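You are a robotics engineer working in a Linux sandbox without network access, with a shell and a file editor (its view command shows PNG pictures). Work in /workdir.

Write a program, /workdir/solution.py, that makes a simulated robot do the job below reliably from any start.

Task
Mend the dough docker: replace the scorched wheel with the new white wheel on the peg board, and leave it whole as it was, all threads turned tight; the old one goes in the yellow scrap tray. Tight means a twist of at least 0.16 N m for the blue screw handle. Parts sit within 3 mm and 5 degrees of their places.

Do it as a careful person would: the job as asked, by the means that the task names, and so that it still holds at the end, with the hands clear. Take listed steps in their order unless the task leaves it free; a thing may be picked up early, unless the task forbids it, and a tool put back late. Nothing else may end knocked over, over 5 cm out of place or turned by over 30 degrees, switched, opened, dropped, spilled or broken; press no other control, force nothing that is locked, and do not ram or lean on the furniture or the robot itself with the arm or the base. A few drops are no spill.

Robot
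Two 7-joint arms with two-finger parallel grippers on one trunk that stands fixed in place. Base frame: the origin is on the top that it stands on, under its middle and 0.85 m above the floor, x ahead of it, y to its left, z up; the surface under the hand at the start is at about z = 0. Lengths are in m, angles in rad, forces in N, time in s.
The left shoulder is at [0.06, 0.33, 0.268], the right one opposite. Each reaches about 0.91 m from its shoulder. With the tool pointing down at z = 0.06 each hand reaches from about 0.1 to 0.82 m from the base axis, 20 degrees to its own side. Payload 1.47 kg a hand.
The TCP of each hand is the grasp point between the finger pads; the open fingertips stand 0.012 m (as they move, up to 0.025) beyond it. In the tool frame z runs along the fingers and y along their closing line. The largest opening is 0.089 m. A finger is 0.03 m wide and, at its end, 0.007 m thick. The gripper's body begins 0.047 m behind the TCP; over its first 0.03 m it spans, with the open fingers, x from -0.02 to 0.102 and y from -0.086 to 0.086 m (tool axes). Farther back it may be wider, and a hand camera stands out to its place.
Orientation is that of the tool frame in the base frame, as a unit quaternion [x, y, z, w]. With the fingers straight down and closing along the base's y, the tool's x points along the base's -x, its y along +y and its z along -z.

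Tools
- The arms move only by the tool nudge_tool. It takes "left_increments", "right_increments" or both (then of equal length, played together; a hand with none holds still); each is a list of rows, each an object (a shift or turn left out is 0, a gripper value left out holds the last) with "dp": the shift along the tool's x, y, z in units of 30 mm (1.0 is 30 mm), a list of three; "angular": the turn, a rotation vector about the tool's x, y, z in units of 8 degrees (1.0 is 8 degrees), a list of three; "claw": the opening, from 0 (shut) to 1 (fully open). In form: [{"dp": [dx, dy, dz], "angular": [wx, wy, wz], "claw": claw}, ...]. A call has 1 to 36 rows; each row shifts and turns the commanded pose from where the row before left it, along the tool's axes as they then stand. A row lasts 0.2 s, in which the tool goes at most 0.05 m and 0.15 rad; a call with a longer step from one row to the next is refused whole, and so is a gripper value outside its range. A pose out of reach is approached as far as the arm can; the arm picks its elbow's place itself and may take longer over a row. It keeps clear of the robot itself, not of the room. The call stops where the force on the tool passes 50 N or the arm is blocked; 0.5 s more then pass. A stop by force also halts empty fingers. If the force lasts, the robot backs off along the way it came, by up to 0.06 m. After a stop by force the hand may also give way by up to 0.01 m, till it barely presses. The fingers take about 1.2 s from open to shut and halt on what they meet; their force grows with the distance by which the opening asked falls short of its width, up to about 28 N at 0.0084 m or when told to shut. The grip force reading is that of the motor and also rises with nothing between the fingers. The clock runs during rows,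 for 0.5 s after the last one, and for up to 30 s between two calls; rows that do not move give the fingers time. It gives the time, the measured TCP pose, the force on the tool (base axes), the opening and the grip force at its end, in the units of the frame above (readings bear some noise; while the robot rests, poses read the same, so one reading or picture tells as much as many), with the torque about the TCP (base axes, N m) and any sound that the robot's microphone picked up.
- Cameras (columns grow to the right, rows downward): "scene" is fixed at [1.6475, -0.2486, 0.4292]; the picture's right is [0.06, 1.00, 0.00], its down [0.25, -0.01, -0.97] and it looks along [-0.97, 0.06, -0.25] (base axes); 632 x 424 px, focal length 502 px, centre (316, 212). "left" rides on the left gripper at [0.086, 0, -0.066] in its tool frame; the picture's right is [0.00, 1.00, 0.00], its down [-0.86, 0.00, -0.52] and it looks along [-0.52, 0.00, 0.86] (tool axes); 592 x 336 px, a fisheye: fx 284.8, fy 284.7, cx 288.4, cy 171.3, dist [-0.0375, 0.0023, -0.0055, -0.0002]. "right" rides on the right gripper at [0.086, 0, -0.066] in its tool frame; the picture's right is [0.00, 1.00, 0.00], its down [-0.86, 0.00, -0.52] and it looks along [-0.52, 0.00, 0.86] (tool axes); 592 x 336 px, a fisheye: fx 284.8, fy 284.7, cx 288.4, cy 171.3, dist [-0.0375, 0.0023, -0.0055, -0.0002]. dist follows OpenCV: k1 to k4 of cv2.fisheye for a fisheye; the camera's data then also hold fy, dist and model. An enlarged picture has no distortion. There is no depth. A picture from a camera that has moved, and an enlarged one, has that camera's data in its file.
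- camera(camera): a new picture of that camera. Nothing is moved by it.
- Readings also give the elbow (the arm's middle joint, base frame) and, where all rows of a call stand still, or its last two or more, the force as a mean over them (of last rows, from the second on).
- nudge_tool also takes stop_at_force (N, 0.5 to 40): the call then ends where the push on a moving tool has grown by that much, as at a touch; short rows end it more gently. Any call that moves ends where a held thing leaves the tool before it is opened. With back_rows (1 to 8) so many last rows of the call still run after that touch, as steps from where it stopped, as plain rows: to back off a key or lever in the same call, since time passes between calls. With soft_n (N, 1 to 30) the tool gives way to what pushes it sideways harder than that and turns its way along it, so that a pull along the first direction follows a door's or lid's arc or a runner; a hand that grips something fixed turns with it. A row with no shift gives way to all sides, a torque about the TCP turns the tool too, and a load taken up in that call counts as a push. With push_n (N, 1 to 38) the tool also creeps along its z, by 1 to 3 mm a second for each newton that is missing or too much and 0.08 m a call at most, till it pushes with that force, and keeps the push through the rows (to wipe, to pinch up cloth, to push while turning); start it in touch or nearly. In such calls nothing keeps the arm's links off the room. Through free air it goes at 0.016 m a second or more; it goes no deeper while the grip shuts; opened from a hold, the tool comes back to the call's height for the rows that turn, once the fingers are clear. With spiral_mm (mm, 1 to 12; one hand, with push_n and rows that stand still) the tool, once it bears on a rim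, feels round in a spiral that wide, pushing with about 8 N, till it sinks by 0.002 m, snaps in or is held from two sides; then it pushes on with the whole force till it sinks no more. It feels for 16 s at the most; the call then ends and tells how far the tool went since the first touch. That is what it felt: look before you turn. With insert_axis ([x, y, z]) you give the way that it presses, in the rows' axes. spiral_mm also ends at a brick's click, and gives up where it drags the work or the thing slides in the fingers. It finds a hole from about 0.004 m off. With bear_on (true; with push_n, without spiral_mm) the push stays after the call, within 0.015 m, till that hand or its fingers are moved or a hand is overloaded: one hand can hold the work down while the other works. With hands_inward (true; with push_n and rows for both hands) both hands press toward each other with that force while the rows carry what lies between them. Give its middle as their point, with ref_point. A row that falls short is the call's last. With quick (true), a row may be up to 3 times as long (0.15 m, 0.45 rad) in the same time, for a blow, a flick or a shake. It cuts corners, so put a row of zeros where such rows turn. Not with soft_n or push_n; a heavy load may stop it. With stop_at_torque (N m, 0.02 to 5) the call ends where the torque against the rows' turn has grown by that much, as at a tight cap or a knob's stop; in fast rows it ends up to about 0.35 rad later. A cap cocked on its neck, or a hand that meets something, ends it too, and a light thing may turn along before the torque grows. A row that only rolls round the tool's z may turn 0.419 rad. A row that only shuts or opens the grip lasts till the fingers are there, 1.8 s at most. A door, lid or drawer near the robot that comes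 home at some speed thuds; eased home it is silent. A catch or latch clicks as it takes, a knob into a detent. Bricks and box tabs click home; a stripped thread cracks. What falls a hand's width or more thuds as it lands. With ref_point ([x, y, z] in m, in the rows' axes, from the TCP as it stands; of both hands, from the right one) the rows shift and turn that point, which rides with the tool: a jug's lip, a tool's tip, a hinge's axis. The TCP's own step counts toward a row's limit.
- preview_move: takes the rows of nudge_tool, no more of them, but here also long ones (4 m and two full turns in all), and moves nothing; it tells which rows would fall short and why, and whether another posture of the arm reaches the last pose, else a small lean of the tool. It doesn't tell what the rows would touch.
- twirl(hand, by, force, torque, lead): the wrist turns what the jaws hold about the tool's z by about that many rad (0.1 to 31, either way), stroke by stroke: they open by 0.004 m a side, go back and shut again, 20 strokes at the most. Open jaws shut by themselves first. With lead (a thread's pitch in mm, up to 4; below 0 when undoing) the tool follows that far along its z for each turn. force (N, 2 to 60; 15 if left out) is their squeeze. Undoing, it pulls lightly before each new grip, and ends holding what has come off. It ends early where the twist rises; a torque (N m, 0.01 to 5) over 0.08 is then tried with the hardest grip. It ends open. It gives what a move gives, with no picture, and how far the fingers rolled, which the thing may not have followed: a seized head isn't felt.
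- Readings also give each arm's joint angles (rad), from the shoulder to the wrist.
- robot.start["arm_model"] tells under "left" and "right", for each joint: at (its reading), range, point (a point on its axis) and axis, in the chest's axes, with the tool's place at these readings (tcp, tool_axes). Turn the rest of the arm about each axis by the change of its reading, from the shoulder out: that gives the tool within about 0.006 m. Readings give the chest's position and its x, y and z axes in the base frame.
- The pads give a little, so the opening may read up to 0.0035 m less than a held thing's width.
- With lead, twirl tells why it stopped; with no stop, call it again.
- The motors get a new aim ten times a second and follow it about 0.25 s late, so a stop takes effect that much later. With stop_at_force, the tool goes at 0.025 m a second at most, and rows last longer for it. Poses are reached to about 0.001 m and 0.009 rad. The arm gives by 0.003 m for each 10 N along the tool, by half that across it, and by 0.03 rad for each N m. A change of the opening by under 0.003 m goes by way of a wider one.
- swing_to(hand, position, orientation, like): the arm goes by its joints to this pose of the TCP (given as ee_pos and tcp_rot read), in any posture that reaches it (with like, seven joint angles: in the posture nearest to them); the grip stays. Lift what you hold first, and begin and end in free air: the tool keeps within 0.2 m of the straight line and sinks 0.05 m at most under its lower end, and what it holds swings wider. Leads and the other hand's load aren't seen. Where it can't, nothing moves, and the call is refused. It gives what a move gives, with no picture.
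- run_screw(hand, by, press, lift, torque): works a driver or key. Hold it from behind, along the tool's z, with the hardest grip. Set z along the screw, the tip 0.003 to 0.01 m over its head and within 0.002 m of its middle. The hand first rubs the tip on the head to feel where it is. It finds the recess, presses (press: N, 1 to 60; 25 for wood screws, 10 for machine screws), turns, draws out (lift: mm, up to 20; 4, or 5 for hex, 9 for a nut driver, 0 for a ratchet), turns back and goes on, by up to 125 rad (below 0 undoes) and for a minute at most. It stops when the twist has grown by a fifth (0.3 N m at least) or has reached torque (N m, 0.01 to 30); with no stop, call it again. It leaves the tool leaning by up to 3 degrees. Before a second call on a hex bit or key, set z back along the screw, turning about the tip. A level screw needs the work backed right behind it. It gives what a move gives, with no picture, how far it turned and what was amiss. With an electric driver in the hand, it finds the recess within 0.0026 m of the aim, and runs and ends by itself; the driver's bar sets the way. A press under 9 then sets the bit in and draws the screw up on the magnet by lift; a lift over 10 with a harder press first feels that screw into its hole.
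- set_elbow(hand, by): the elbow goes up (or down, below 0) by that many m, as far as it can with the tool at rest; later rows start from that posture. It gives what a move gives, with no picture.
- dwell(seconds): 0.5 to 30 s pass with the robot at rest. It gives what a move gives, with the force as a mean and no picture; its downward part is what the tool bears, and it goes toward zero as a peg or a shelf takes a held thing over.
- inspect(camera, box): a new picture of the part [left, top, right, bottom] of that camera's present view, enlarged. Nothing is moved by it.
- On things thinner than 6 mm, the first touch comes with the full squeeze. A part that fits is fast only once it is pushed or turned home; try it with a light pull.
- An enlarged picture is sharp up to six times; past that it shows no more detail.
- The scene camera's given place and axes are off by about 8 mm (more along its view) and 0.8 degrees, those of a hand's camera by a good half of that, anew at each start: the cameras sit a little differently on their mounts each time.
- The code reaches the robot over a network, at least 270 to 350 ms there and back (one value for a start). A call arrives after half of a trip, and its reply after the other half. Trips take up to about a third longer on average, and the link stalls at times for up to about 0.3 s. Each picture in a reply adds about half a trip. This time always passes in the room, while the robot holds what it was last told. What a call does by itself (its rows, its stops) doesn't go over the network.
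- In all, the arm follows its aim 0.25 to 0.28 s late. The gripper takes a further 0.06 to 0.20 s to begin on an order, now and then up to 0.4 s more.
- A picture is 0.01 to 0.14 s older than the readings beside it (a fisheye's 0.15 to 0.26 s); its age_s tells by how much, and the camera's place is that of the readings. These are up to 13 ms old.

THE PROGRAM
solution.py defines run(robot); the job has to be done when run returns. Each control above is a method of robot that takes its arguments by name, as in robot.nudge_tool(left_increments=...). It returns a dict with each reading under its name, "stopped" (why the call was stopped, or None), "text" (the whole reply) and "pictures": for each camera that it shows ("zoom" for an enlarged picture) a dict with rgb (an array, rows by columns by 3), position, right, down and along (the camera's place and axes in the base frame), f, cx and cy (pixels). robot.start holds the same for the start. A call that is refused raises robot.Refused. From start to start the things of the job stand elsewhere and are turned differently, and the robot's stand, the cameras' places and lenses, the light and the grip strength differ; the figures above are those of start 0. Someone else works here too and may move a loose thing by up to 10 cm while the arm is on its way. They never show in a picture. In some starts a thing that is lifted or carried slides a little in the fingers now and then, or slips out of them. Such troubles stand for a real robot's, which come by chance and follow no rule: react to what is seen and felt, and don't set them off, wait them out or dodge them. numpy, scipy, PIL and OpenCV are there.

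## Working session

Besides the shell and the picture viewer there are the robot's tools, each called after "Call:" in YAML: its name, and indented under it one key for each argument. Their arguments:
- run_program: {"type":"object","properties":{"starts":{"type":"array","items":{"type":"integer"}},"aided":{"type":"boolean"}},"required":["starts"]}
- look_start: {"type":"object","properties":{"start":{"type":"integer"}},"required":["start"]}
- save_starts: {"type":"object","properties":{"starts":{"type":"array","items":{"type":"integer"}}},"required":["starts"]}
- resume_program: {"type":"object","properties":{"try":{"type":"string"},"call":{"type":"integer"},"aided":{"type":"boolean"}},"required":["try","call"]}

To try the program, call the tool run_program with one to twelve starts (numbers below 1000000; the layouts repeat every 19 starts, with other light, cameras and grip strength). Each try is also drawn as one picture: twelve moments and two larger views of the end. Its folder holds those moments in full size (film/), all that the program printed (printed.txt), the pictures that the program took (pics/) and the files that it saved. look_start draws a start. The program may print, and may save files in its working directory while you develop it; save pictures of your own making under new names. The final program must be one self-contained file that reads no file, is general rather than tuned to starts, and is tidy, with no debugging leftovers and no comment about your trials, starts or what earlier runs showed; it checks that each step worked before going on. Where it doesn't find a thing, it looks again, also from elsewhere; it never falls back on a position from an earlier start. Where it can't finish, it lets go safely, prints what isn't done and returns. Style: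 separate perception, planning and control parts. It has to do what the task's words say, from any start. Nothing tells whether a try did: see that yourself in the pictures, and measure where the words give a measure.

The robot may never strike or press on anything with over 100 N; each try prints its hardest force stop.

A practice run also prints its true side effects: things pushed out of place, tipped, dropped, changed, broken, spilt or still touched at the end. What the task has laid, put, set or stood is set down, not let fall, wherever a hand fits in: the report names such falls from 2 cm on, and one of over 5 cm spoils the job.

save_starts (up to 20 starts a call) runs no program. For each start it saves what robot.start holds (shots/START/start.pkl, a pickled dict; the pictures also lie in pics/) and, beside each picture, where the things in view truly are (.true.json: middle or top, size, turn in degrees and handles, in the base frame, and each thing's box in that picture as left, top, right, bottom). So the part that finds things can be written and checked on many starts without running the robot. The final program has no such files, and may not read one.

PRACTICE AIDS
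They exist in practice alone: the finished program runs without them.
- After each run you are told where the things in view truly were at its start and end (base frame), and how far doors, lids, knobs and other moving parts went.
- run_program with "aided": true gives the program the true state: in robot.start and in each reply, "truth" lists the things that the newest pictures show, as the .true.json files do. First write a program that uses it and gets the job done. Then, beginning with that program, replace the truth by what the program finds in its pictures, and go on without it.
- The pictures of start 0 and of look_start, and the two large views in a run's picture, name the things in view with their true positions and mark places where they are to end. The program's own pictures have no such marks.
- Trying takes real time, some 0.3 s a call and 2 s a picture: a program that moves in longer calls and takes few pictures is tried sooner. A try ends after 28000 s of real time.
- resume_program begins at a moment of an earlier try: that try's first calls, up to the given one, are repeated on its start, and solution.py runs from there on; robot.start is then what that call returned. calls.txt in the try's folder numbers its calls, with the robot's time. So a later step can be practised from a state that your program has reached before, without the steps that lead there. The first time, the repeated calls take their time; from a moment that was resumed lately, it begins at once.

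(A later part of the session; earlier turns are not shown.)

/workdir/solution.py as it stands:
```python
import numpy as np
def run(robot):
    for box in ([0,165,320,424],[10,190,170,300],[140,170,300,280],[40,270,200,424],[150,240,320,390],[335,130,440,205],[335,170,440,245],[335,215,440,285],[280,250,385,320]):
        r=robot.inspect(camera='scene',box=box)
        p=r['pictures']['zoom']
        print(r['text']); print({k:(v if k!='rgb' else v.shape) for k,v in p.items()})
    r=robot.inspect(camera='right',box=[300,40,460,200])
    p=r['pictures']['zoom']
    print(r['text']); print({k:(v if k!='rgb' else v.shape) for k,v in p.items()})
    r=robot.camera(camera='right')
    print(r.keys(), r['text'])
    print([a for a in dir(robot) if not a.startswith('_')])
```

Call:
run_program:
  starts: [0]
  aided: true

```text
start 0: the program ran to its end; ended at 6 s after 11 calls; force stops 0; side effects: none; picture: runs/002_start0/film.png
truly, at the start (base frame, m): white wheel middle [0.537, -0.014, 0.105], turned 135.0 degrees; red spacer middle [0.537, -0.014, 0.118], turned 135.0 degrees; white wheel middle [0.537, -0.014, 0.131], turned 135.0 degrees; red spacer middle [0.537, -0.014, 0.144], turned 135.0 degrees; white wheel middle [0.537, -0.014, 0.157], turned 135.0 degrees; red spacer middle [0.537, -0.014, 0.169], turned 135.0 degrees; white wheel middle [0.403, 0.084, 0.027], turned 137.0 degrees; red spacer middle [0.537, -0.014, 0.195], turned 135.0 degrees; white wheel middle [0.537, -0.014, 0.208], turned 135.0 degrees; steel collar middle [0.537, -0.014, 0.221], turned 135.0 degrees; blue screw handle middle [0.537, -0.014, 0.267], turned 135.0 degrees; scorched wheel middle [0.537, -0.014, 0.182], turned 135.0 degrees; docker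 scrap top [0.672, -0.163, 0.004], turned 135.0 degrees
truly, at the end (base frame, m): white wheel middle [0.537, -0.014, 0.105], turned 135.0 degrees; red spacer middle [0.537, -0.014, 0.118], turned 135.0 degrees; white wheel middle [0.537, -0.014, 0.131], turned 135.0 degrees; red spacer middle [0.537, -0.014, 0.144], turned 135.0 degrees; white wheel middle [0.537, -0.014, 0.157], turned 135.0 degrees; red spacer middle [0.537, -0.014, 0.169], turned 135.0 degrees; white wheel middle [0.403, 0.084, 0.027], turned 137.0 degrees; red spacer middle [0.537, -0.014, 0.195], turned 135.0 degrees; white wheel middle [0.537, -0.014, 0.208], turned 135.0 degrees; steel collar middle [0.537, -0.014, 0.221], turned 135.0 degrees; blue screw handle middle [0.537, -0.014, 0.267], turned 135.0 degrees; scorched wheel middle [0.537, -0.014, 0.182], turned 135.0 degrees; docker scrap top [0.672, -0.163, 0.004], turned 135.0 degrees
, cx and cy of its own
{'position': array([ 1.6475, -0.2486,  0.4292]), 'right': array([0.0583, 0.9983, 0.    ]), 'down': array([ 0.2535, -0.0148, -0.9672]), 'along': array([-0.9656,  0.0564, -0.2539]), 'f': 1934.9, 'cx': 686.0, 'cy': 161.9, 'age_s': 0.104, 'rgb': (424, 632, 3)}
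2.75 times; it has an f, cx and cy of its own
{'position': array([ 1.6475, -0.2486,  0.4292]), 'right': array([0.0583, 0.9983, 0.    ]), 'down': array([ 0.2535, -0.0148, -0.9672]), 'along': array([-0.9656,  0.0564, -0.2539]), 'f': 1382.1, 'cx': 855.6, 'cy': -159.7, 'age_s': 0.11, 'rgb': (424, 632, 3)}
2.83 times; it has an f, cx and cy of its own
{'position': array([ 1.6475, -0.2486,  0.4292]), 'right': array([0.0583, 0.9983, 0.    ]), 'down': array([ 0.2535, -0.0148, -0.9672]), 'along': array([-0.9656,  0.0564, -0.2539]), 'f': 1418.9, 'cx': 545.0, 'cy': -79.1, 'age_s': 0.106, 'rgb': (424, 632, 3)}
5.65 times; it has an f, cx and cy of its own
{'position': array([ 1.6475, -0.2486,  0.4292]), 'right': array([0.0583, 0.9983, 0.    ]), 'down': array([ 0.2535, -0.0148, -0.9672]), 'along': array([-0.9656,  0.0564, -0.2539]), 'f': 2837.8, 'cx': -88.2, 'cy': 463.6, 'age_s': 0.101, 'rgb': (424, 632, 3)}
5.65 times; it has an f, cx and cy of its own
{'position': array([ 1.6475, -0.2486,  0.4292]), 'right': array([0.0583, 0.9983, 0.    ]), 'down': array([ 0.2535, -0.0148, -0.9672]), 'along': array([-0.9656,  0.0564, -0.2539]), 'f': 2837.8, 'cx': -88.2, 'cy': 237.4, 'age_s': 0.087, 'rgb': (424, 632, 3)}
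6.02 times; it has an f, cx and cy of its own
{'position': array([ 1.6475, -0.2486,  0.4292]), 'right': array([0.0583, 0.9983, 0.    ]), 'down': array([ 0.2535, -0.0148, -0.9672]), 'along': array([-0.9656,  0.0564, -0.2539]), 'f': 3021.4, 'cx': -114.4, 'cy': -16.7, 'age_s': 0.083, 'rgb': (424, 632, 3)}
6.02 times; it has an f, cx and cy of its own
{'position': array([ 1.6475, -0.2486,  0.4292]), 'right': array([0.0583, 0.9983, 0.    ]), 'down': array([ 0.2535, -0.0148, -0.9672]), 'along': array([-0.9656,  0.0564, -0.2539]), 'f': 3021.4, 'cx': 216.7, 'cy': -227.4, 'age_s': 0.099, 'rgb': (424, 632, 3)}
2.81 times; it has an f, cx and cy of its own
{'position': array([ 0.2767, -0.148 ,  0.5547]), 'right': array([-1.2e-03,  1.0e+00, -8.0e-04]), 'down': array([0.8558, 0.0015, 0.5173]), 'along': array([ 5.173e-01, -1.000e-04, -8.558e-01]), 'f': 801.1, 'cx': -33.0, 'cy': 487.8, 'age_s': 0.2, 'rgb': (592, 592, 3)}
dict_keys(['stopped', 'text', 'taken', 'truth', 'pictures']) taken
['Refused', 'start']
```

```bash
cd /workdir; ls -R runs/002_start0 | head -70; cat runs/002_start0/calls.txt; head -c 1500 runs/002_start0/printed.txt; python3 -c "
import cv2,numpy as np,glob
f=sorted(glob.glob('runs/002_start0/pics/*zoom.png'))
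print(f)
ims=[cv2.imread(x) for x in f[:9]]
cv2.imwrite('tmp/a.png',np.vstack([np.hstack(ims[1:3]),np.hstack(ims[3:5])]))
cv2.imwrite('tmp/b.png',np.vstack([np.hstack(ims[5:7]),np.hstack(ims[7:9])]))
"
```

```text
runs/002_start0:
calls.txt
film
film.png
pics
printed.txt
solution.py

runs/002_start0/film:
00_0s.png
01_0s.png
02_0s.png
03_6s.png
04_6s.png
05_6s.png
06_6s.png
07_6s.png
08_6s.png
09_6s.png
10_6s.png
11_6s.png

runs/002_start0/pics:
000_left.json
000_left.png
000_right.json
000_right.png
000_scene.json
000_scene.png
001_zoom.json
001_zoom.png
002_zoom.json
002_zoom.png
003_zoom.json
003_zoom.png
004_zoom.json
004_zoom.png
005_zoom.json
005_zoom.png
006_zoom.json
006_zoom.png
007_zoom.json
007_zoom.png
008_zoom.json
008_zoom.png
009_zoom.json
009_zoom.png
010_zoom.json
010_zoom.png
012_right.json
012_right.png
1 0.3 s inspect
2 0.8 s inspect
3 1.4 s inspect
4 2.0 s inspect
5 2.5 s inspect
6 3.1 s inspect
7 3.6 s inspect
8 4.2 s inspect
9 4.7 s inspect
10 5.2 s inspect
11 5.8 s camera
1.64 times; it has an f, cx and cy of its own
{'position': array([ 1.6475, -0.2486,  0.4292]), 'right': array([0.0583, 0.9983, 0.    ]), 'down': array([ 0.2535, -0.0148, -0.9672]), 'along': array([-0.9656,  0.0564, -0.2539]), 'f': 821.8, 'cx': 517.3, 'cy': 76.9, 'age_s': 0.086, 'rgb': (424, 632, 3)}
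3.85 times; it has an f, cx and cy of its own
{'position': array([ 1.6475, -0.2486,  0.4292]), 'right': array([0.0583, 0.9983, 0.    ]), 'down': array([ 0.2535, -0.0148, -0.9672]), 'along': array([-0.9656,  0.0564, -0.2539]), 'f': 1934.9, 'cx': 1187.1, 'cy': 84.8, 'age_s': 0.105, 'rgb': (424, 632, 3)}
3.85 times; it has an f, cx and cy of its own
{'position': array([ 1.6475, -0.2486,  0.4292]), 'right': array([0.0583, 0.9983, 0.    ]), 'down': array([ 0.2535, -0.0148, -0.9672]), 'along': array([-0.9656,  0.0564, -0.2539]), 'f': 1934.9, 'cx': 686.0, 'cy': 161.9, 'age_s': 0.104, 'rgb': (424, 632, 3)}
2.75 times; it has an f, cx and cy of its own
{'position': array([ 1.6475, -0.2486,  0.4292]), 'right': array([0.0583, 0.9983, 0.    ]), 'down': array([ 0.2535, -0.0148, -0.9672]), 'along': array([-0.9656,  0.0564, -0.2539]), 'f': 1382.1, 'cx': 855.6, 'cy': -159.7, 'age_s': 0.11, 'rgb': (424, 632, 3)}
2.83 times; it has an f, cx and cy of its own
{'position': array([ 1.6475, -0.2486,  0.4292]), 'right': array([0.0583, 0.9983, 0.    ]), 'down': array([ 0.2535, -0.0148, -0.9672]), 'along': array([-0.9656,  0.0564, -0.2539]), 'f': 1418.9, 'cx': 545.0, 'cy': -79.1, 'age_s': 0.106, 'rgb': (4['runs/002_start0/pics/001_zoom.png', 'runs/002_start0/pics/002_zoom.png', 'runs/002_start0/pics/003_zoom.png', 'runs/002_start0/pics/004_zoom.png', 'runs/002_start0/pics/005_zoom.png', 'runs/002_start0/pics/006_zoom.png', 'runs/002_start0/pics/007_zoom.png', 'runs/002_start0/pics/008_zoom.png', 'runs/002_start0/pics/009_zoom.png', 'runs/002_start0/pics/010_zoom.png']
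```

View /workdir/tmp/a.png

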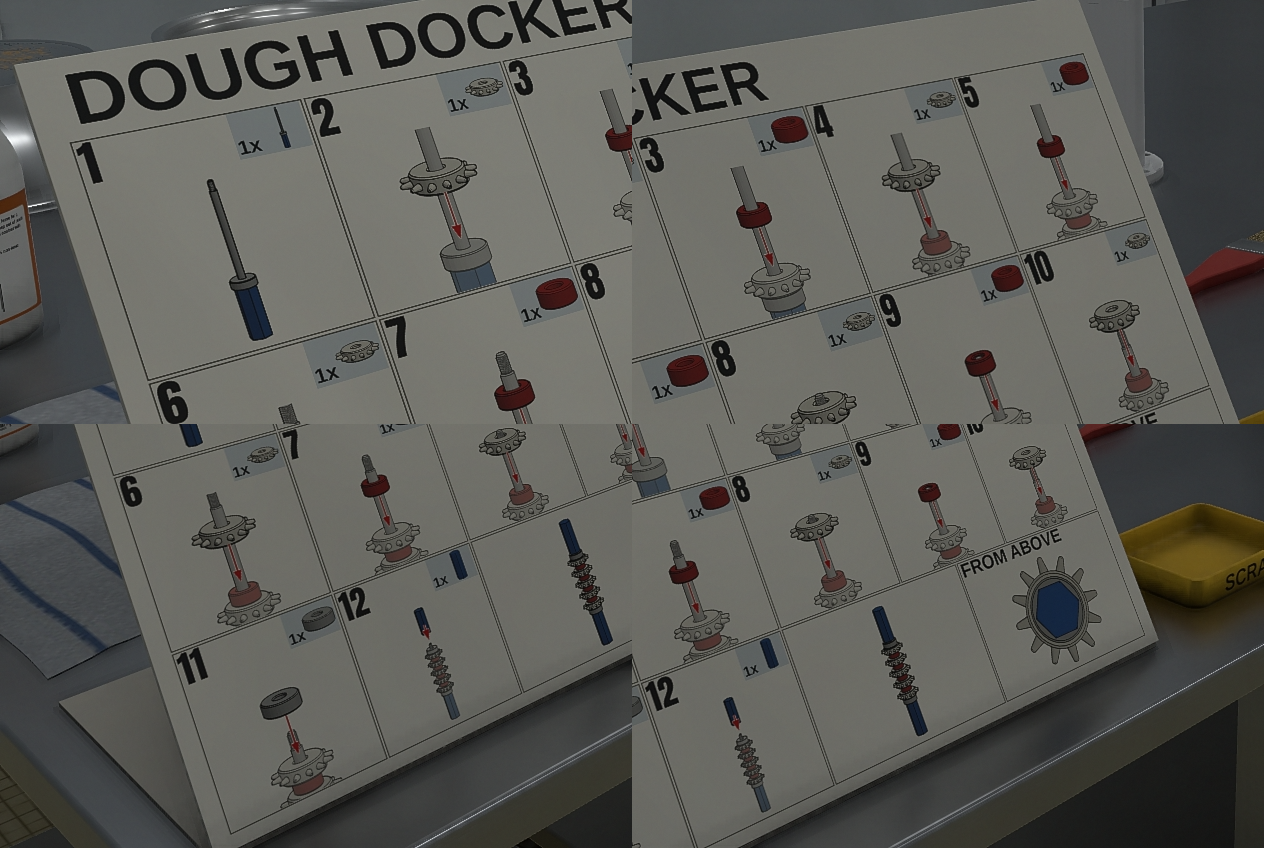

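View /workdir/tmp/b.png

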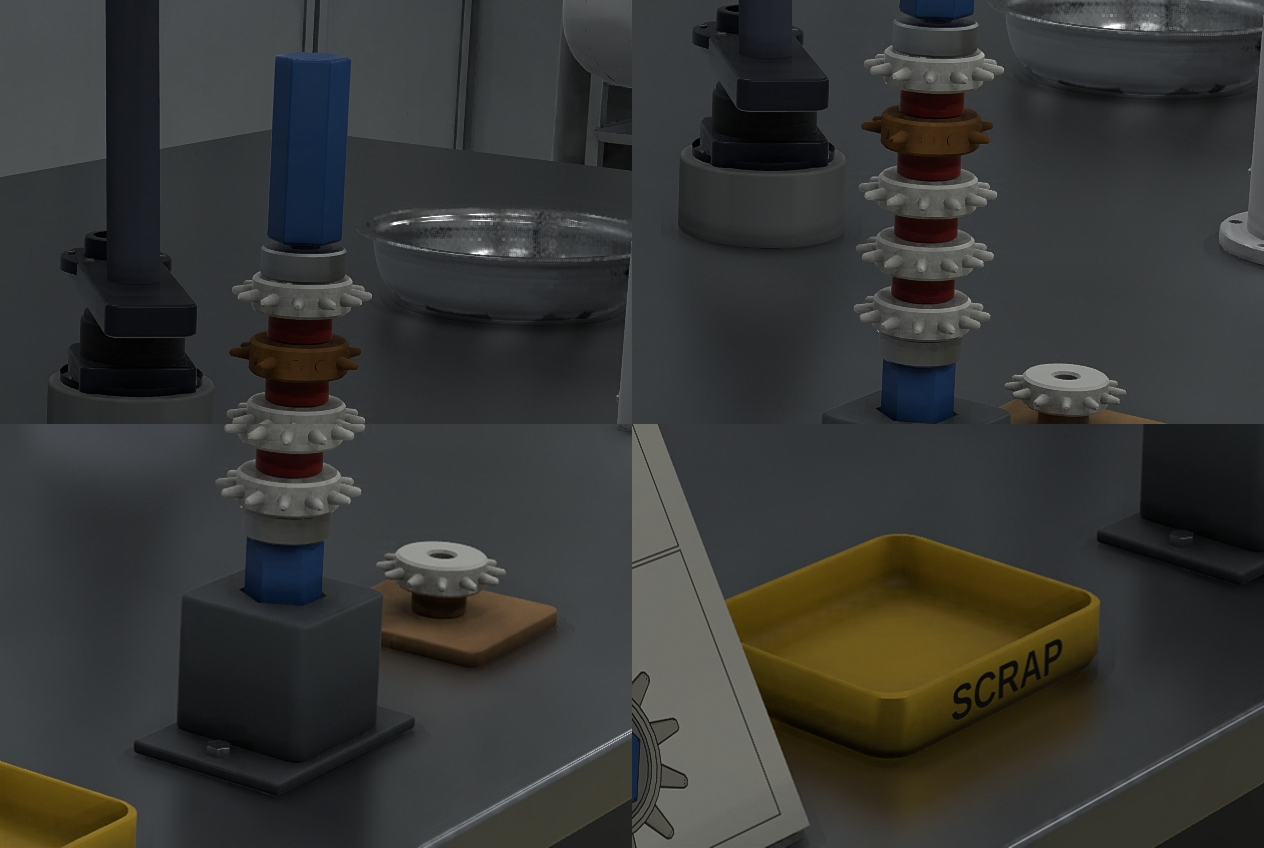

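```bash
cd /workdir; mkdir -p dev; cat > dev/base.py <<'E'
import math, time, json, pickle
import numpy as np, cv2
from scipy.spatial.transform import Rotation as Rot

def tool_axes(yaw, pitch=0.0):
    """fingers down, camera side toward -heading; pitch leans the fingers toward the heading"""
    return (Rot.from_euler('z', yaw) * Rot.from_euler('y', math.pi - pitch)).as_matrix()

class Hand:
    def __init__(s, robot, name):
        s.robot, s.name = robot, name
        s.take(robot.start)
    def take(s, r):
        s.r = r
        if s.name+'_ee_pos' in r:
            s.p = np.array(r[s.name+'_ee_pos']); s.R = Rot.from_quat(r[s.name+'_tcp_rot']).as_matrix()
            s.w = r[s.name+'_gripper_width']; s.f = np.array(r[s.name+'_contact_force'])
        return r
    def rows(s, p, R, step=0.04, astep=0.13, claw=None, p0=None, R0=None):
        p0 = s.p if p0 is None else p0; R0 = s.R if R0 is None else R0
        p = np.array(p, float)
        rv = Rot.from_matrix(R0.T @ R).as_rotvec()
        n = max(1, math.ceil(np.linalg.norm(p-p0)/step), math.ceil(np.linalg.norm(rv)/astep))
        out = []
        for i in range(n):
            Ri = R0 @ Rot.from_rotvec(rv*i/n).as_matrix()
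            row = dict(dp=(Ri.T @ (p-p0)/n/0.03).tolist(), angular=(rv/n/math.radians(8)).tolist())
            if claw is not None: row['claw'] = claw
            out.append(row)
        return out
    def nudge(s, rows, **k):
        for i in range(0, len(rows), 36):
            r = s.take(s.robot.nudge_tool(**{s.name+'_increments': rows[i:i+36]}, **k))
            if r['stopped']: break
        return r
    def move(s, p, R=None, step=0.04, claw=None, **k):
        R = s.R if R is None else R
        r = s.nudge(s.rows(p, R, step=step, claw=claw), **k)
        print('move', s.name, np.round(p,4), '->', s.p, 'err mm', np.round((s.p-p)*1e3,1), 'rot', np.round(Rot.from_matrix(s.R @ R.T).as_rotvec(),4), 'f', s.f, 'w', s.w, r['stopped'])
        return r
    def grip(s, w):
        r = s.nudge([dict(claw=float(np.clip(w/0.089,0,1)))])
        print('grip', w, s.w, r[s.name+'_finger_force'], s.f, s.p, r['stopped'])
        return r

def project(pic, P):
    d = np.atleast_2d(P) - pic['position']
    x, y, z = d @ pic['right'], d @ pic['down'], d @ pic['along']
    if pic.get('model') == 'fisheye':
        r = np.hypot(x, y) + 1e-12; th = np.arctan2(r, z); k = pic['dist']
        td = th*(1+k[0]*th**2+k[1]*th**4+k[2]*th**6+k[3]*th**8)
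        return np.stack([pic['cx']+pic['f']*td*x/r, pic['cy']+pic['fy']*td*y/r], -1)
    return np.stack([pic['cx']+pic['f']*x/z, pic['cy']+pic['f']*y/z], -1)

def zoom(robot, cam, pic, P, half):
    u, v = project(pic, P)[0]; H, W = pic['rgb'].shape[:2]
    u = np.clip(u, half, W-half); v = np.clip(v, half, H-half)
    return robot.inspect(camera=cam, box=[int(u-half), int(v-half), int(u+half), int(v+half)])
E
cat > dev/e1.py <<'E'
def run(robot):
    T = {t['name']: t for t in robot.start['truth']}
    print(robot.start['truth'][0])
    h = np.array(T['blue screw handle']['centre'])
    L, Rr = Hand(robot,'left'), Hand(robot,'right')
    scene = robot.start['pictures']['scene']
    r = Rr.move([0.25,-0.35,0.45]); print(r['text']); print(r.keys(), list(r.get('pictures',{})))
    L.take(r)
    R = tool_axes(math.radians(-45))
    r = L.move([h[0],h[1],0.36], R); print(r['text'])
    r = L.move([h[0],h[1],0.36], R)
    pic = robot.camera(camera='left')['pictures']['left']
    zoom(robot,'left',pic,[h[0],h[1],0.28],60)
    L.grip(0.05)
    r = L.move([h[0],h[1],0.285], R, stop_at_force=8)
    robot.camera(camera='left')
    zoom(robot,'scene',scene,[h[0],h[1],0.28],60)
    L.grip(0.0)
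    zoom(robot,'scene',scene,[h[0],h[1],0.28],60)
    for i in range(4):
        r = L.take(robot.twirl(hand='left', by=-6.28, force=25, torque=0.6, lead=-1.5))
        print(r['text'])
        zoom(robot,'scene',scene,[h[0],h[1],0.25],40)
        if L.w < 0.027: break
E
cat dev/base.py dev/e1.py > solution.py
```

```text
(no output)
```

Call:
run_program:
  starts: [13]
  aided: true

```text
start 13: the program ran to its end; ended at 160 s after 19 calls; force stops 0; side effects: none; picture: runs/003_start13/film.png
truly, at the start (base frame, m): white wheel middle [0.537, -0.014, 0.105], turned 135.0 degrees; red spacer middle [0.537, -0.014, 0.118], turned 135.0 degrees; white wheel middle [0.537, -0.014, 0.131], turned 135.0 degrees; red spacer middle [0.537, -0.014, 0.144], turned 135.0 degrees; white wheel middle [0.537, -0.014, 0.157], turned 135.0 degrees; red spacer middle [0.537, -0.014, 0.169], turned 135.0 degrees; white wheel middle [0.366, 0.027, 0.027], turned 152.0 degrees; red spacer middle [0.537, -0.014, 0.195], turned 135.0 degrees; white wheel middle [0.537, -0.014, 0.208], turned 135.0 degrees; steel collar middle [0.537, -0.014, 0.221], turned 135.0 degrees; blue screw handle middle [0.537, -0.014, 0.267], turned 135.0 degrees; scorched wheel middle [0.537, -0.014, 0.182], turned 135.0 degrees; docker scrap top [0.672, -0.163, 0.004], turned 135.0 degrees
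truly, at the end (base frame, m): white wheel middle [0.537, -0.014, 0.105], turned 137.0 degrees; red spacer middle [0.537, -0.014, 0.118], turned 137.0 degrees; white wheel middle [0.537, -0.014, 0.131], turned 137.0 degrees; red spacer middle [0.537, -0.014, 0.144], turned 137.0 degrees; white wheel middle [0.537, -0.014, 0.157], turned 137.0 degrees; red spacer middle [0.537, -0.014, 0.169], turned 137.0 degrees; white wheel middle [0.366, 0.027, 0.027], turned 152.0 degrees; red spacer middle [0.537, -0.014, 0.195], turned 137.0 degrees; white wheel middle [0.537, -0.014, 0.208], turned 137.0 degrees; steel collar middle [0.537, -0.014, 0.221], turned 137.0 degrees; blue screw handle middle [0.537, -0.014, 0.272], turned 134.0 degrees; scorched wheel middle [0.537, -0.014, 0.182], turned 137.0 degrees; docker scrap top [0.672, -0.163, 0.004], turned 135.0 degrees; docker spindle middle [0.537, -0.014, 0.128], turned 137.0 degrees; peg board middle [0.366, 0.027, 0.015], turned 152.0 degrees; yellow scrap tray middle [0.672, -0.163, 0.013], turned 135.0 degrees
 0.2878]
left_tcp_rot: [0.921, -0.389, -0.009, -0.002]
left_contact_force: [-0.6, 0.0, -0.9]
left_mean force: [0.02, -0.2, 0.13]
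left_torque: [0.04, 0.02, 0.01]
left_gripper_width: 0.0393
left_finger_force: 0.0
left_joint angles: [0.377, 0.442, 0.34, 1.304, -0.143, 1.44, -0.089]
left_elbow: [0.2126, 0.2503, 0.5137]
right_ee_pos: [0.2487, -0.3486, 0.4506]
right_tcp_rot: [0.0, 1.0, 0.0, 0.0]
right_contact_force: [-0.4, 0.0, 0.3]
right_mean force: [0.17, 0.03, -0.28]
right_torque: [-0.02, 0.03, 0.01]
right_gripper_width: 0.0886
right_finger_force: 0.0
right_joint angles: [0.908, -0.974, -0.346, 2.012, -0.321, 2.051, -2.587]
right_elbow: [-0.0576, -0.5086, 0.4714]
chest position: [-0.0, 0.0001, 0.2681]
chest axes: [[1.0, 0.0, 0.0], [0.0, 1.0, 0.0], [0.0, 0.0, 1.0]]
fingers rolled: -6.283
strokes: 4
clock: 120.2
left_ee_pos: [0.539, -0.0141, 0.2889]
left_tcp_rot: [0.92, -0.392, -0.01, -0.002]
left_contact_force: [0.6, -1.0, -1.2]
left_mean force: [0.02, -0.16, 0.1]
left_torque: [0.03, 0.0, 0.01]
left_gripper_width: 0.0402
left_finger_force: 0.1
left_joint angles: [0.396, 0.438, 0.311, 1.302, -0.131, 1.44, -0.105]
left_elbow: [0.2079, 0.2516, 0.5115]
right_ee_pos: [0.2487, -0.3486, 0.4506]
right_tcp_rot: [0.0, 1.0, 0.0, 0.0]
right_contact_force: [-0.5, 0.8, -0.6]
right_mean force: [0.12, 0.16, -0.01]
right_torque: [0.01, 0.03, -0.02]
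right_gripper_width: 0.0886
right_finger_force: 0.1
right_joint angles: [0.908, -0.974, -0.346, 2.012, -0.321, 2.051, -2.587]
right_elbow: [-0.0576, -0.5086, 0.4714]
chest position: [-0.0, 0.0001, 0.2681]
chest axes: [[1.0, 0.0, 0.0], [0.0, 1.0, 0.0], [0.0, 0.0, 1.0]]
fingers rolled: -6.283
strokes: 4
clock: 159.2
left_ee_pos: [0.5399, -0.0143, 0.2903]
left_tcp_rot: [0.919, -0.393, -0.015, -0.009]
left_contact_force: [0.7, 0.0, 0.3]
left_mean force: [0.04, -0.03, 0.06]
left_torque: [0.02, 0.01, 0.02]
left_gripper_width: 0.039
left_finger_force: 0.0
left_joint angles: [0.415, 0.457, 0.297, 1.264, -0.138, 1.473, -0.106]
left_elbow: [0.2138, 0.2442, 0.5088]
right_ee_pos: [0.2487, -0.3486, 0.4506]
right_tcp_rot: [0.0, 1.0, 0.0, 0.0]
right_contact_force: [0.2, 0.5, 0.3]
right_mean force: [-0.01, 0.1, 0.04]
right_torque: [0.02, 0.01, -0.02]
right_gripper_width: 0.0886
right_finger_force: 0.0
right_joint angles: [0.908, -0.974, -0.346, 2.012, -0.321, 2.051, -2.587]
right_elbow: [-0.0576, -0.5086, 0.4714]
chest position: [-0.0, 0.0001, 0.2681]
chest axes: [[1.0, 0.0, 0.0], [0.0, 1.0, 0.0], [0.0, 0.0, 1.0]]
fingers rolled: -6.283
strokes: 4
```

```bash
cd /workdir; cat runs/003_start13/calls.txt; grep -v -E '^(right_|chest|left_elbow)' runs/003_start13/printed.txt | head -90; ls runs/003_start13/pics | grep png
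cat > dev/mont.py <<'E'
import sys,cv2,numpy as np,glob,os
# usage: mont.py out cols height files...
out,cols,H=sys.argv[1],int(sys.argv[2]),int(sys.argv[3])
ims=[]
for f in sys.argv[4:]:
    im=cv2.imread(f); s=H/im.shape[0]
    im=cv2.resize(im,None,fx=s,fy=s,interpolation=cv2.INTER_AREA if s<1 else cv2.INTER_CUBIC)
    cv2.putText(im,os.path.basename(f)[:-4],(4,14),0,0.5,(0,255,255),1)
    ims.append(im)
W=max(i.shape[1] for i in ims)
ims=[cv2.copyMakeBorder(i,0,H-i.shape[0] if i.shape[0]<H else 0,0,W-i.shape[1],0)[:H] for i in ims]
while len(ims)%cols: ims.append(np.zeros_like(ims[0]))
cv2.imwrite(out,np.vstack([np.hstack(ims[i:i+cols]) for i in range(0,len(ims),cols)]))
E
python3 dev/mont.py tmp/a.png 3 336 $(ls runs/003_start13/pics/*.png | tail -n +4)
```

```text
1 2.3 s nudge_tool
2 4.9 s nudge_tool
3 6.0 s nudge_tool
4 6.3 s camera
5 6.8 s inspect
6 8.9 s nudge_tool
7 12.8 s nudge_tool
8 13.1 s camera
9 13.7 s inspect
10 15.7 s nudge_tool
11 16.1 s inspect
12 42.0 s twirl
13 42.4 s inspect
14 80.6 s twirl
15 81.0 s inspect
16 120.2 s twirl
17 120.5 s inspect
18 159.2 s twirl
19 159.6 s inspect
{'name': 'white wheel', 'centre': [0.537, -0.014, 0.105], 'size': [0.056, 0.056, 0.014], 'yaw': 135.0, 'tilt': 0, 'foot_top_z': [0.098, 0.112]}
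move right [ 0.25 -0.35  0.45] -> [ 0.2484 -0.3489  0.4503] err mm [-1.6  1.1  0.3] rot [0.002 0.    0.   ] f [-0.3  0.3 -0.1] w 0.0886 None
clock: 2.3
left_ee_pos: [0.3712, 0.1242, 0.4878]
left_tcp_rot: [0.0, 1.0, 0.0, 0.0]
left_contact_force: [-0.5, 0.5, 0.1]
left_torque: [0.04, -0.02, 0.01]
left_gripper_width: 0.0887
left_finger_force: 0.1
left_joint angles: [0.942, -0.225, -0.283, 1.503, -0.065, 1.854, -2.494]
right joints allow a turn about the tool's z of: [6.283, -1.92]
dict_keys(['stopped', 'text', 'clock', 'left_ee_pos', 'left_tcp_rot', 'left_contact_force', 'left_torque', 'left_gripper_width', 'left_finger_force', 'left_joint angles', 'left_elbow', 'right_ee_pos', 'right_tcp_rot', 'right_contact_force', 'right_torque', 'right_gripper_width', 'right_finger_force', 'right_joint angles', 'right_elbow', "right joints allow a turn about the tool's z of", 'chest position', 'chest axes', 'truth', 'pictures']) []
move left [ 0.537 -0.014  0.36 ] -> [ 0.5382 -0.0133  0.3602] err mm [1.2 0.7 0.2] rot [-0.0008 -0.0018 -0.0005] f [-0.2  0.  -0.7] w 0.0887 None
clock: 4.9
left_ee_pos: [0.5382, -0.0133, 0.3602]
left_tcp_rot: [0.383, 0.924, 0.0, 0.001]
left_contact_force: [-0.2, 0.0, -0.7]
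left_torque: [-0.02, -0.01, 0.0]
left_gripper_width: 0.0887
left_finger_force: 0.1
left_joint angles: [0.077, 0.602, 0.955, 1.037, -0.487, 1.707, -3.061]
left joints allow a turn about the tool's z of: [0.0, -6.283]
move left [ 0.537 -0.014  0.36 ] -> [ 0.5365 -0.0148  0.3603] err mm [-0.5 -0.8  0.3] rot [-0.0015 -0.0037 -0.0005] f [ 1.3  0.8 -0.2] w 0.0887 None
grip 0.05 0.0501 0.0 [ 0.4 -0.8 -0.3] [ 0.5362 -0.0147  0.3592] None
move left [ 0.537 -0.014  0.285] -> [ 0.5367 -0.0142  0.2857] err mm [-0.3 -0.2  0.7] rot [-0.0018  0.0008 -0.0005] f [-0.5  0.4  0.2] w 0.0501 None
grip 0.0 0.0259 28.2 [0.2 0.5 0.3] [ 0.5367 -0.0143  0.286 ] None
clock: 42.0
left_ee_pos: [0.5376, -0.0143, 0.287]
left_tcp_rot: [0.923, -0.386, -0.003, -0.001]
left_contact_force: [-0.2, 0.4, 0.6]
left_mean force: [0.22, -0.16, -0.03]
left_torque: [0.01, -0.01, -0.01]
left_gripper_width: 0.0393
left_finger_force: 0.0
left_joint angles: [0.335, 0.429, 0.391, 1.335, -0.161, 1.415, -0.073]
fingers rolled: -6.283
strokes: 3
clock: 80.6
left_ee_pos: [0.5383, -0.015, 0.2878]
left_tcp_rot: [0.921, -0.389, -0.009, -0.002]
left_contact_force: [-0.6, 0.0, -0.9]
left_mean force: [0.02, -0.2, 0.13]
left_torque: [0.04, 0.02, 0.01]
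left_gripper_width: 0.0393
left_finger_force: 0.0
left_joint angles: [0.377, 0.442, 0.34, 1.304, -0.143, 1.44, -0.089]
fingers rolled: -6.283
strokes: 4
clock: 120.2
left_ee_pos: [0.539, -0.0141, 0.2889]
left_tcp_rot: [0.92, -0.392, -0.01, -0.002]
left_contact_force: [0.6, -1.0, -1.2]
left_mean force: [0.02, -0.16, 0.1]
left_torque: [0.03, 0.0, 0.01]
left_gripper_width: 0.0402
left_finger_force: 0.1
left_joint angles: [0.396, 0.438, 0.311, 1.302, -0.131, 1.44, -0.105]
fingers rolled: -6.283
strokes: 4
clock: 159.2
left_ee_pos: [0.5399, -0.0143, 0.2903]
left_tcp_rot: [0.919, -0.393, -0.015, -0.009]
left_contact_force: [0.7, 0.0, 0.3]
left_mean force: [0.04, -0.03, 0.06]
left_torque: [0.02, 0.01, 0.02]
left_gripper_width: 0.039
left_finger_force: 0.0
left_joint angles: [0.415, 0.457, 0.297, 1.264, -0.138, 1.473, -0.106]
fingers rolled: -6.283
strokes: 4
000_left.png
000_right.png
000_scene.png
005_left.png
006_zoom.png
010_left.png
011_zoom.png
013_zoom.png
016_zoom.png
019_zoom.png
022_zoom.png
025_zoom.png
```

View /workdir/tmp/a.png

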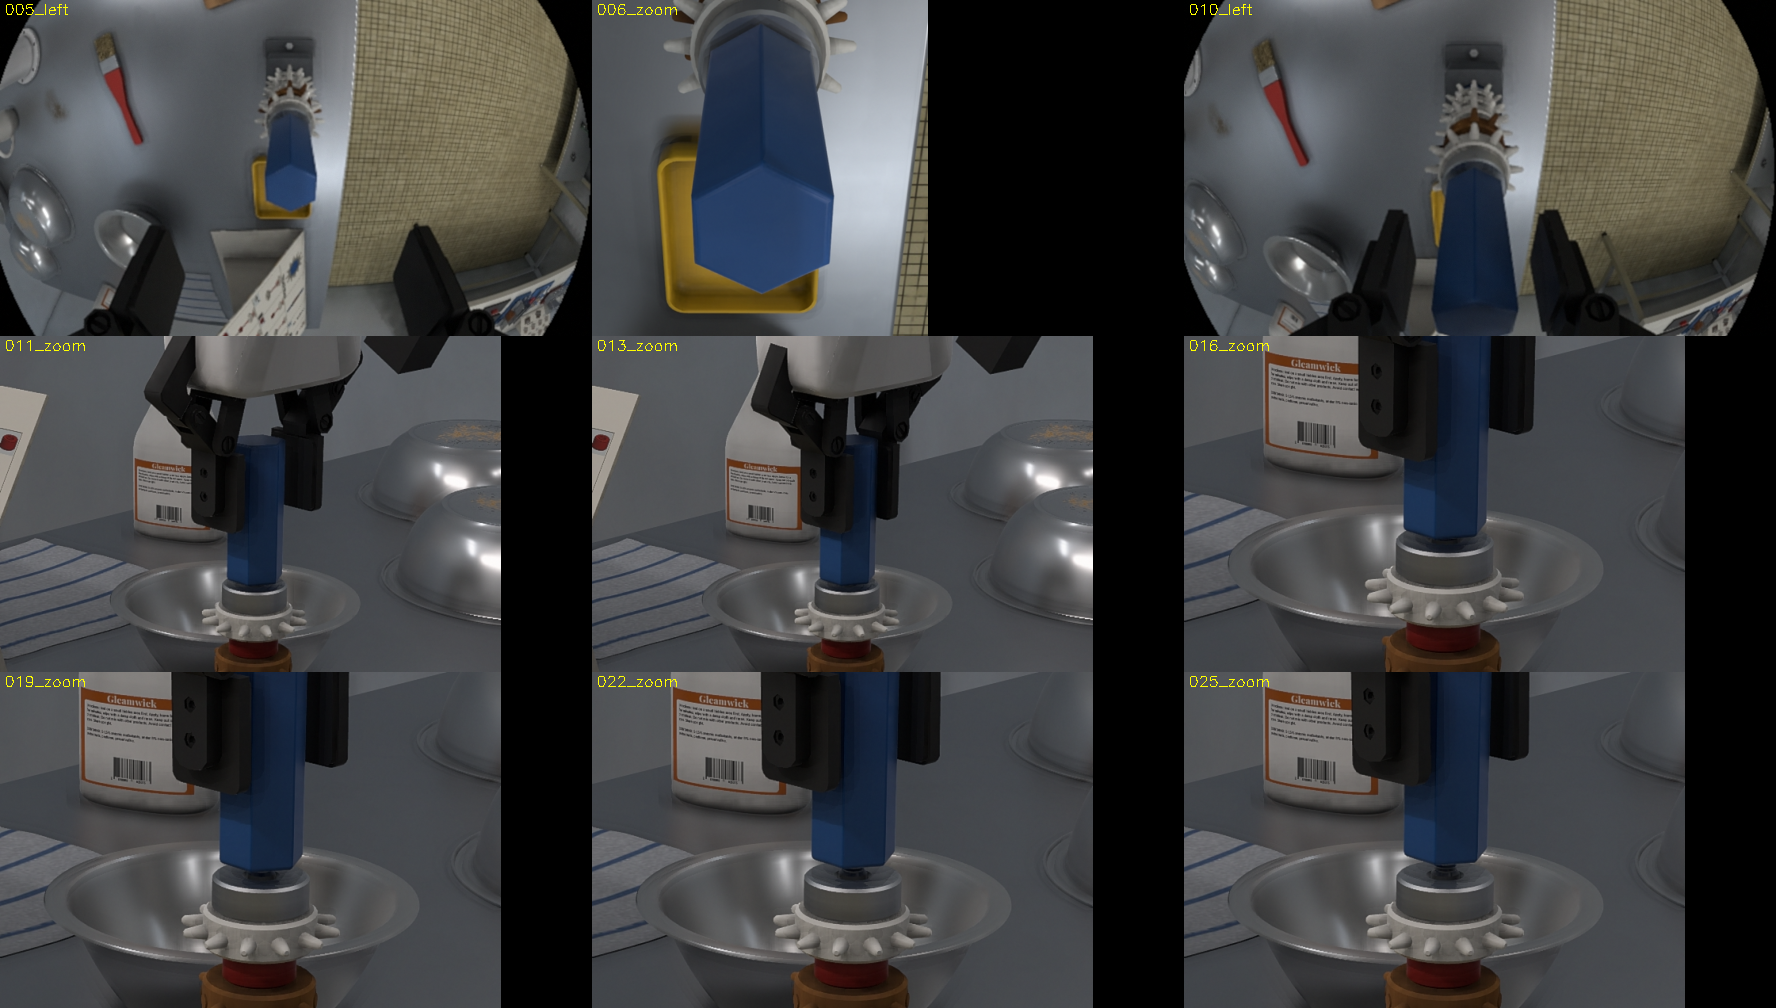

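```bash
cd /workdir; cat > dev/e2.py <<'E'
def brief(r,h='left'):
    print(' | '.join(l for l in r['text'].split('\n') if not l.startswith(('right' if h=='left' else 'left','chest',h+'_elbow'))))
def run(robot):
    h = np.array([0.537,-0.014,0.267])
    L = Hand(robot,'left')
    scene = robot.camera(camera='scene')['pictures']['scene']
    R = tool_axes(math.radians(-45))
    r = L.move([h[0],h[1],0.291], R)
    L.nudge([{}]*3); print(L.p)
    r = L.move([h[0],h[1],0.291], R)
    for i in range(4):
        r = L.take(robot.twirl(hand='left', by=-12.56, force=25, lead=-1.25))
        brief(r)
        zoom(robot,'scene',scene,[h[0],h[1],0.25],40)
        if L.w < 0.03: break
    L.move(L.p+[0,0,0.03], R, stop_at_force=6)
    zoom(robot,'scene',scene,[h[0],h[1],0.25],36)
    pic = robot.camera(camera='left')['pictures']['left']
    zoom(robot,'left',pic,[h[0],h[1],0.25],60)
    L.move([0.43,-0.09,0.33],R)
    L.move([0.43,-0.09,0.07],R)
    r=L.move([0.43,-0.09,0.04],R,stop_at_force=3); brief(r)
    L.grip(0.05)
    L.move([0.43,-0.09,0.30],R)
    L.move([h[0],h[1],0.28],R)
    pic = robot.camera(camera='left')['pictures']['left']
    zoom(robot,'left',pic,[h[0],h[1],0.235],40)
    r=zoom(robot,'scene',scene,[h[0],h[1],0.23],36)
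    print(r['truth'])
E
cat dev/base.py dev/e2.py > solution.py
```

```text
(no output)
```

Call:
resume_program:
  try: "003_start13"
  call: 18
  aided: true

```text
start 13: the program crashed; ended at 218 s after 5 calls; force stops 0; side effects: docker handle is still touched; picture: runs/004_start13/film.png
truly, at the start (base frame, m): white wheel middle [0.537, -0.014, 0.105], turned 135.0 degrees; red spacer middle [0.537, -0.014, 0.118], turned 135.0 degrees; white wheel middle [0.537, -0.014, 0.131], turned 135.0 degrees; red spacer middle [0.537, -0.014, 0.144], turned 135.0 degrees; white wheel middle [0.537, -0.014, 0.157], turned 135.0 degrees; red spacer middle [0.537, -0.014, 0.169], turned 135.0 degrees; white wheel middle [0.366, 0.027, 0.027], turned 152.0 degrees; red spacer middle [0.537, -0.014, 0.195], turned 135.0 degrees; white wheel middle [0.537, -0.014, 0.208], turned 135.0 degrees; steel collar middle [0.537, -0.014, 0.221], turned 135.0 degrees; blue screw handle middle [0.537, -0.014, 0.267], turned 135.0 degrees; scorched wheel middle [0.537, -0.014, 0.182], turned 135.0 degrees; docker scrap top [0.672, -0.163, 0.004], turned 135.0 degrees
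truly, at the end (base frame, m): white wheel middle [0.538, -0.014, 0.105], turned 137.0 degrees; red spacer middle [0.538, -0.014, 0.118], turned 137.0 degrees; white wheel middle [0.538, -0.014, 0.131], turned 137.0 degrees; red spacer middle [0.538, -0.014, 0.144], turned 137.0 degrees; white wheel middle [0.538, -0.014, 0.157], turned 137.0 degrees; red spacer middle [0.538, -0.014, 0.169], turned 137.0 degrees; white wheel middle [0.366, 0.027, 0.027], turned 152.0 degrees; red spacer middle [0.538, -0.014, 0.195], turned 137.0 degrees; white wheel middle [0.538, -0.014, 0.208], turned 137.0 degrees; steel collar middle [0.538, -0.014, 0.221], turned 137.0 degrees; blue screw handle middle [0.538, -0.014, 0.274], turned 134.0 degrees; scorched wheel middle [0.538, -0.014, 0.182], turned 137.0 degrees; docker scrap top [0.672, -0.163, 0.004], turned 135.0 degrees; docker spindle middle [0.538, -0.014, 0.128], turned 137.0 degrees; peg board middle [0.366, 0.027, 0.015], turned 152.0 degrees; yellow scrap tray middle [0.672, -0.163, 0.013], turned 135.0 degrees
move left [ 0.537 -0.014  0.291] -> [ 0.5374 -0.0143  0.2924] err mm [ 0.4 -0.3  1.4] rot [ 0.0014 -0.0071 -0.0005] f [ 0.3 -0.1  0. ] w 0.0405 None
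[ 0.5374 -0.0144  0.2922]
move left [ 0.537 -0.014  0.291] -> [ 0.5375 -0.0131  0.291 ] err mm [0.5 0.9 0. ] rot [0.0015 0.0037 0.0014] f [0.1 0.  0.6] w 0.0405 None
Traceback (most recent call last):
  File "solution.py", line 70, in run
    r = L.take(robot.twirl(hand='left', by=-12.56, force=25, lead=-1.25))
               ~~~~~~~~~~~^^^^^^^^^^^^^^^^^^^^^^^^^^^^^^^^^^^^^^^^^^^^^^
Refused: the controller broke the call off; the robot may have moved
```

```bash
cd /workdir; cat runs/004_start13/calls.txt
```

```text
1 2.3 s nudge_tool
2 4.9 s nudge_tool
3 6.0 s nudge_tool
4 6.1 s camera
5 6.6 s inspect
6 8.7 s nudge_tool
7 12.6 s nudge_tool
8 12.8 s camera
9 13.3 s inspect
10 15.2 s nudge_tool
11 15.6 s inspect
12 41.5 s twirl
13 41.7 s inspect
14 81.1 s twirl
15 81.3 s inspect
16 119.2 s twirl
17 119.4 s inspect
18 159.2 s twirl
19 159.6 s camera
20 165.8 s nudge_tool
21 167.2 s nudge_tool
22 168.3 s nudge_tool
```

View /workdir/runs/004_start13/film.png

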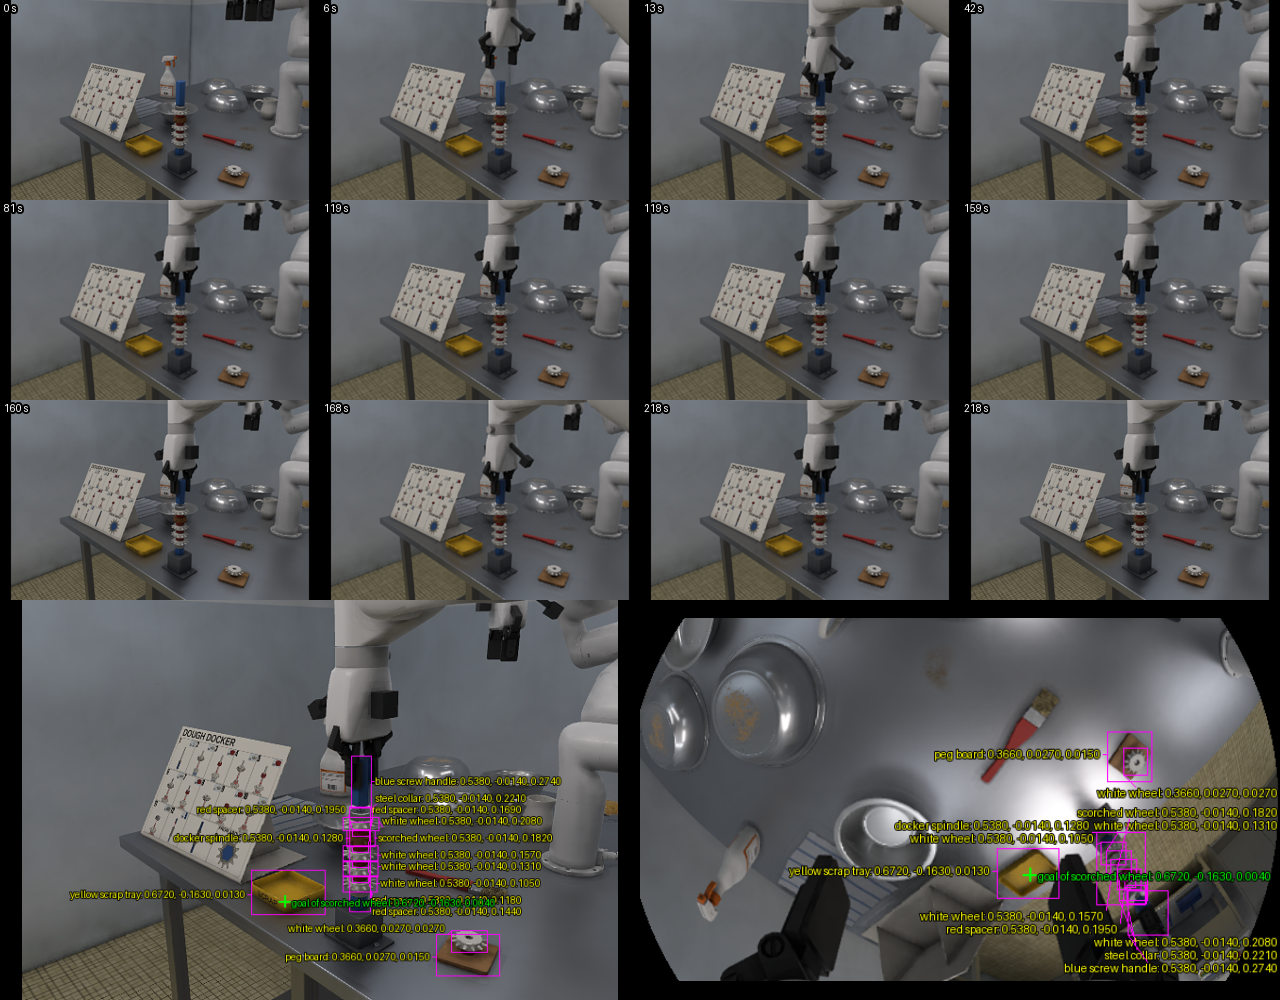

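```bash
cd /workdir; grep -o '{"name": "docker spindle[^}]*}' shots/1/pics/*.true.json | head -1; grep -o '{"name": "peg board[^}]*}' shots/5/pics/*.true.json | head -1
cat >> dev/base.py <<'E'

class Timed:
    def __init__(s, robot):
        s._r = robot; s.start = robot.start; s.Refused = robot.Refused; s.t0 = time.time(); s.clock = robot.start.get('clock', 0)
    def __getattr__(s, name):
        def call(**k):
            t = time.time(); r = getattr(s._r, name)(**k)
            c = r.get('clock', s.clock)
            print(f'   [{name} real {time.time()-t:.1f} sim {c-s.clock:.1f} total real {time.time()-s.t0:.0f}]'); s.clock = c
            return r
        return call
def brief(r,h='left'):
    print(' | '.join(l for l in r['text'].split('\n') if not l.startswith(('right' if h=='left' else 'left','chest',h+'_elbow'))))
E
cat > dev/e2.py <<'E'
def roll(a, dz=0.0, per=0.41):
    n = math.ceil(abs(a)/per)
    return [dict(angular=[0,0,a/n/math.radians(8)], dp=[0,0,dz/n/0.03]) for _ in range(n)]
def run(robot):
    print(time.ctime())
    robot = Timed(robot)
    h = np.array([0.5372,-0.014,0.267])
    L = Hand(robot,'left')
    scene = robot.camera(camera='scene')['pictures']['scene']
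    R = L.R
    yaw = math.atan2(-R[1,0], -R[0,0]); print('yaw', math.degrees(yaw))
    R = tool_axes(math.radians(134))
    L.move([h[0],h[1],0.291], R)
    r = L.nudge(roll(math.radians(120))); brief(r)
    for i in range(5):
        try:
            r = L.nudge([dict(claw=0.25)] + roll(-math.radians(300), -0.00104)); brief(r)
        except robot.Refused as e:
            print('refused', e)
            r = L.nudge([dict(claw=0.25)] + roll(-math.radians(300))); brief(r)
        z = L.p[2]
        r = L.nudge([dict(dp=[0,0,-0.001/0.03])]*4, stop_at_force=3); brief(r)
        if not r['stopped'] and L.f[2] > -2:
            print('off'); break
        r = L.nudge([dict(dp=[0,0,(L.p[2]-z)/0.03])]+[dict(claw=0.47)] + roll(math.radians(300))); brief(r)
        print([t for t in r['truth'] if 'handle' in t['name']])
    zoom(robot,'scene',scene,[h[0],h[1],0.25],36)
    L.move(L.p+[0,0,0.025], stop_at_force=6)
    r=zoom(robot,'scene',scene,[h[0],h[1],0.25],36)
    print([t for t in r['truth'] if 'handle' in t['name']])
    pic = robot.camera(camera='left')['pictures']['left']
    zoom(robot,'left',pic,[h[0],h[1],0.25],60)
E
cat dev/base.py dev/e2.py > solution.py
```

```text
shots/1/pics/000_left.true.json:{"name": "docker spindle", "centre": [0.537, -0.014, 0.128], "size": [0.034, 0.034, 0.231], "yaw": 135.0, "tilt": 0, "foot_top_z": [0.012, 0.243], "box": [217, 144, 233, 158]}
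shots/5/pics/000_left.true.json:{"name": "peg board", "centre": [0.317, 0.128, 0.015], "size": [0.08, 0.08, 0.03], "yaw": 116.0, "tilt": 0, "foot_top_z": [0.0, 0.03], "box": [253, 14, 316, 72]}
```

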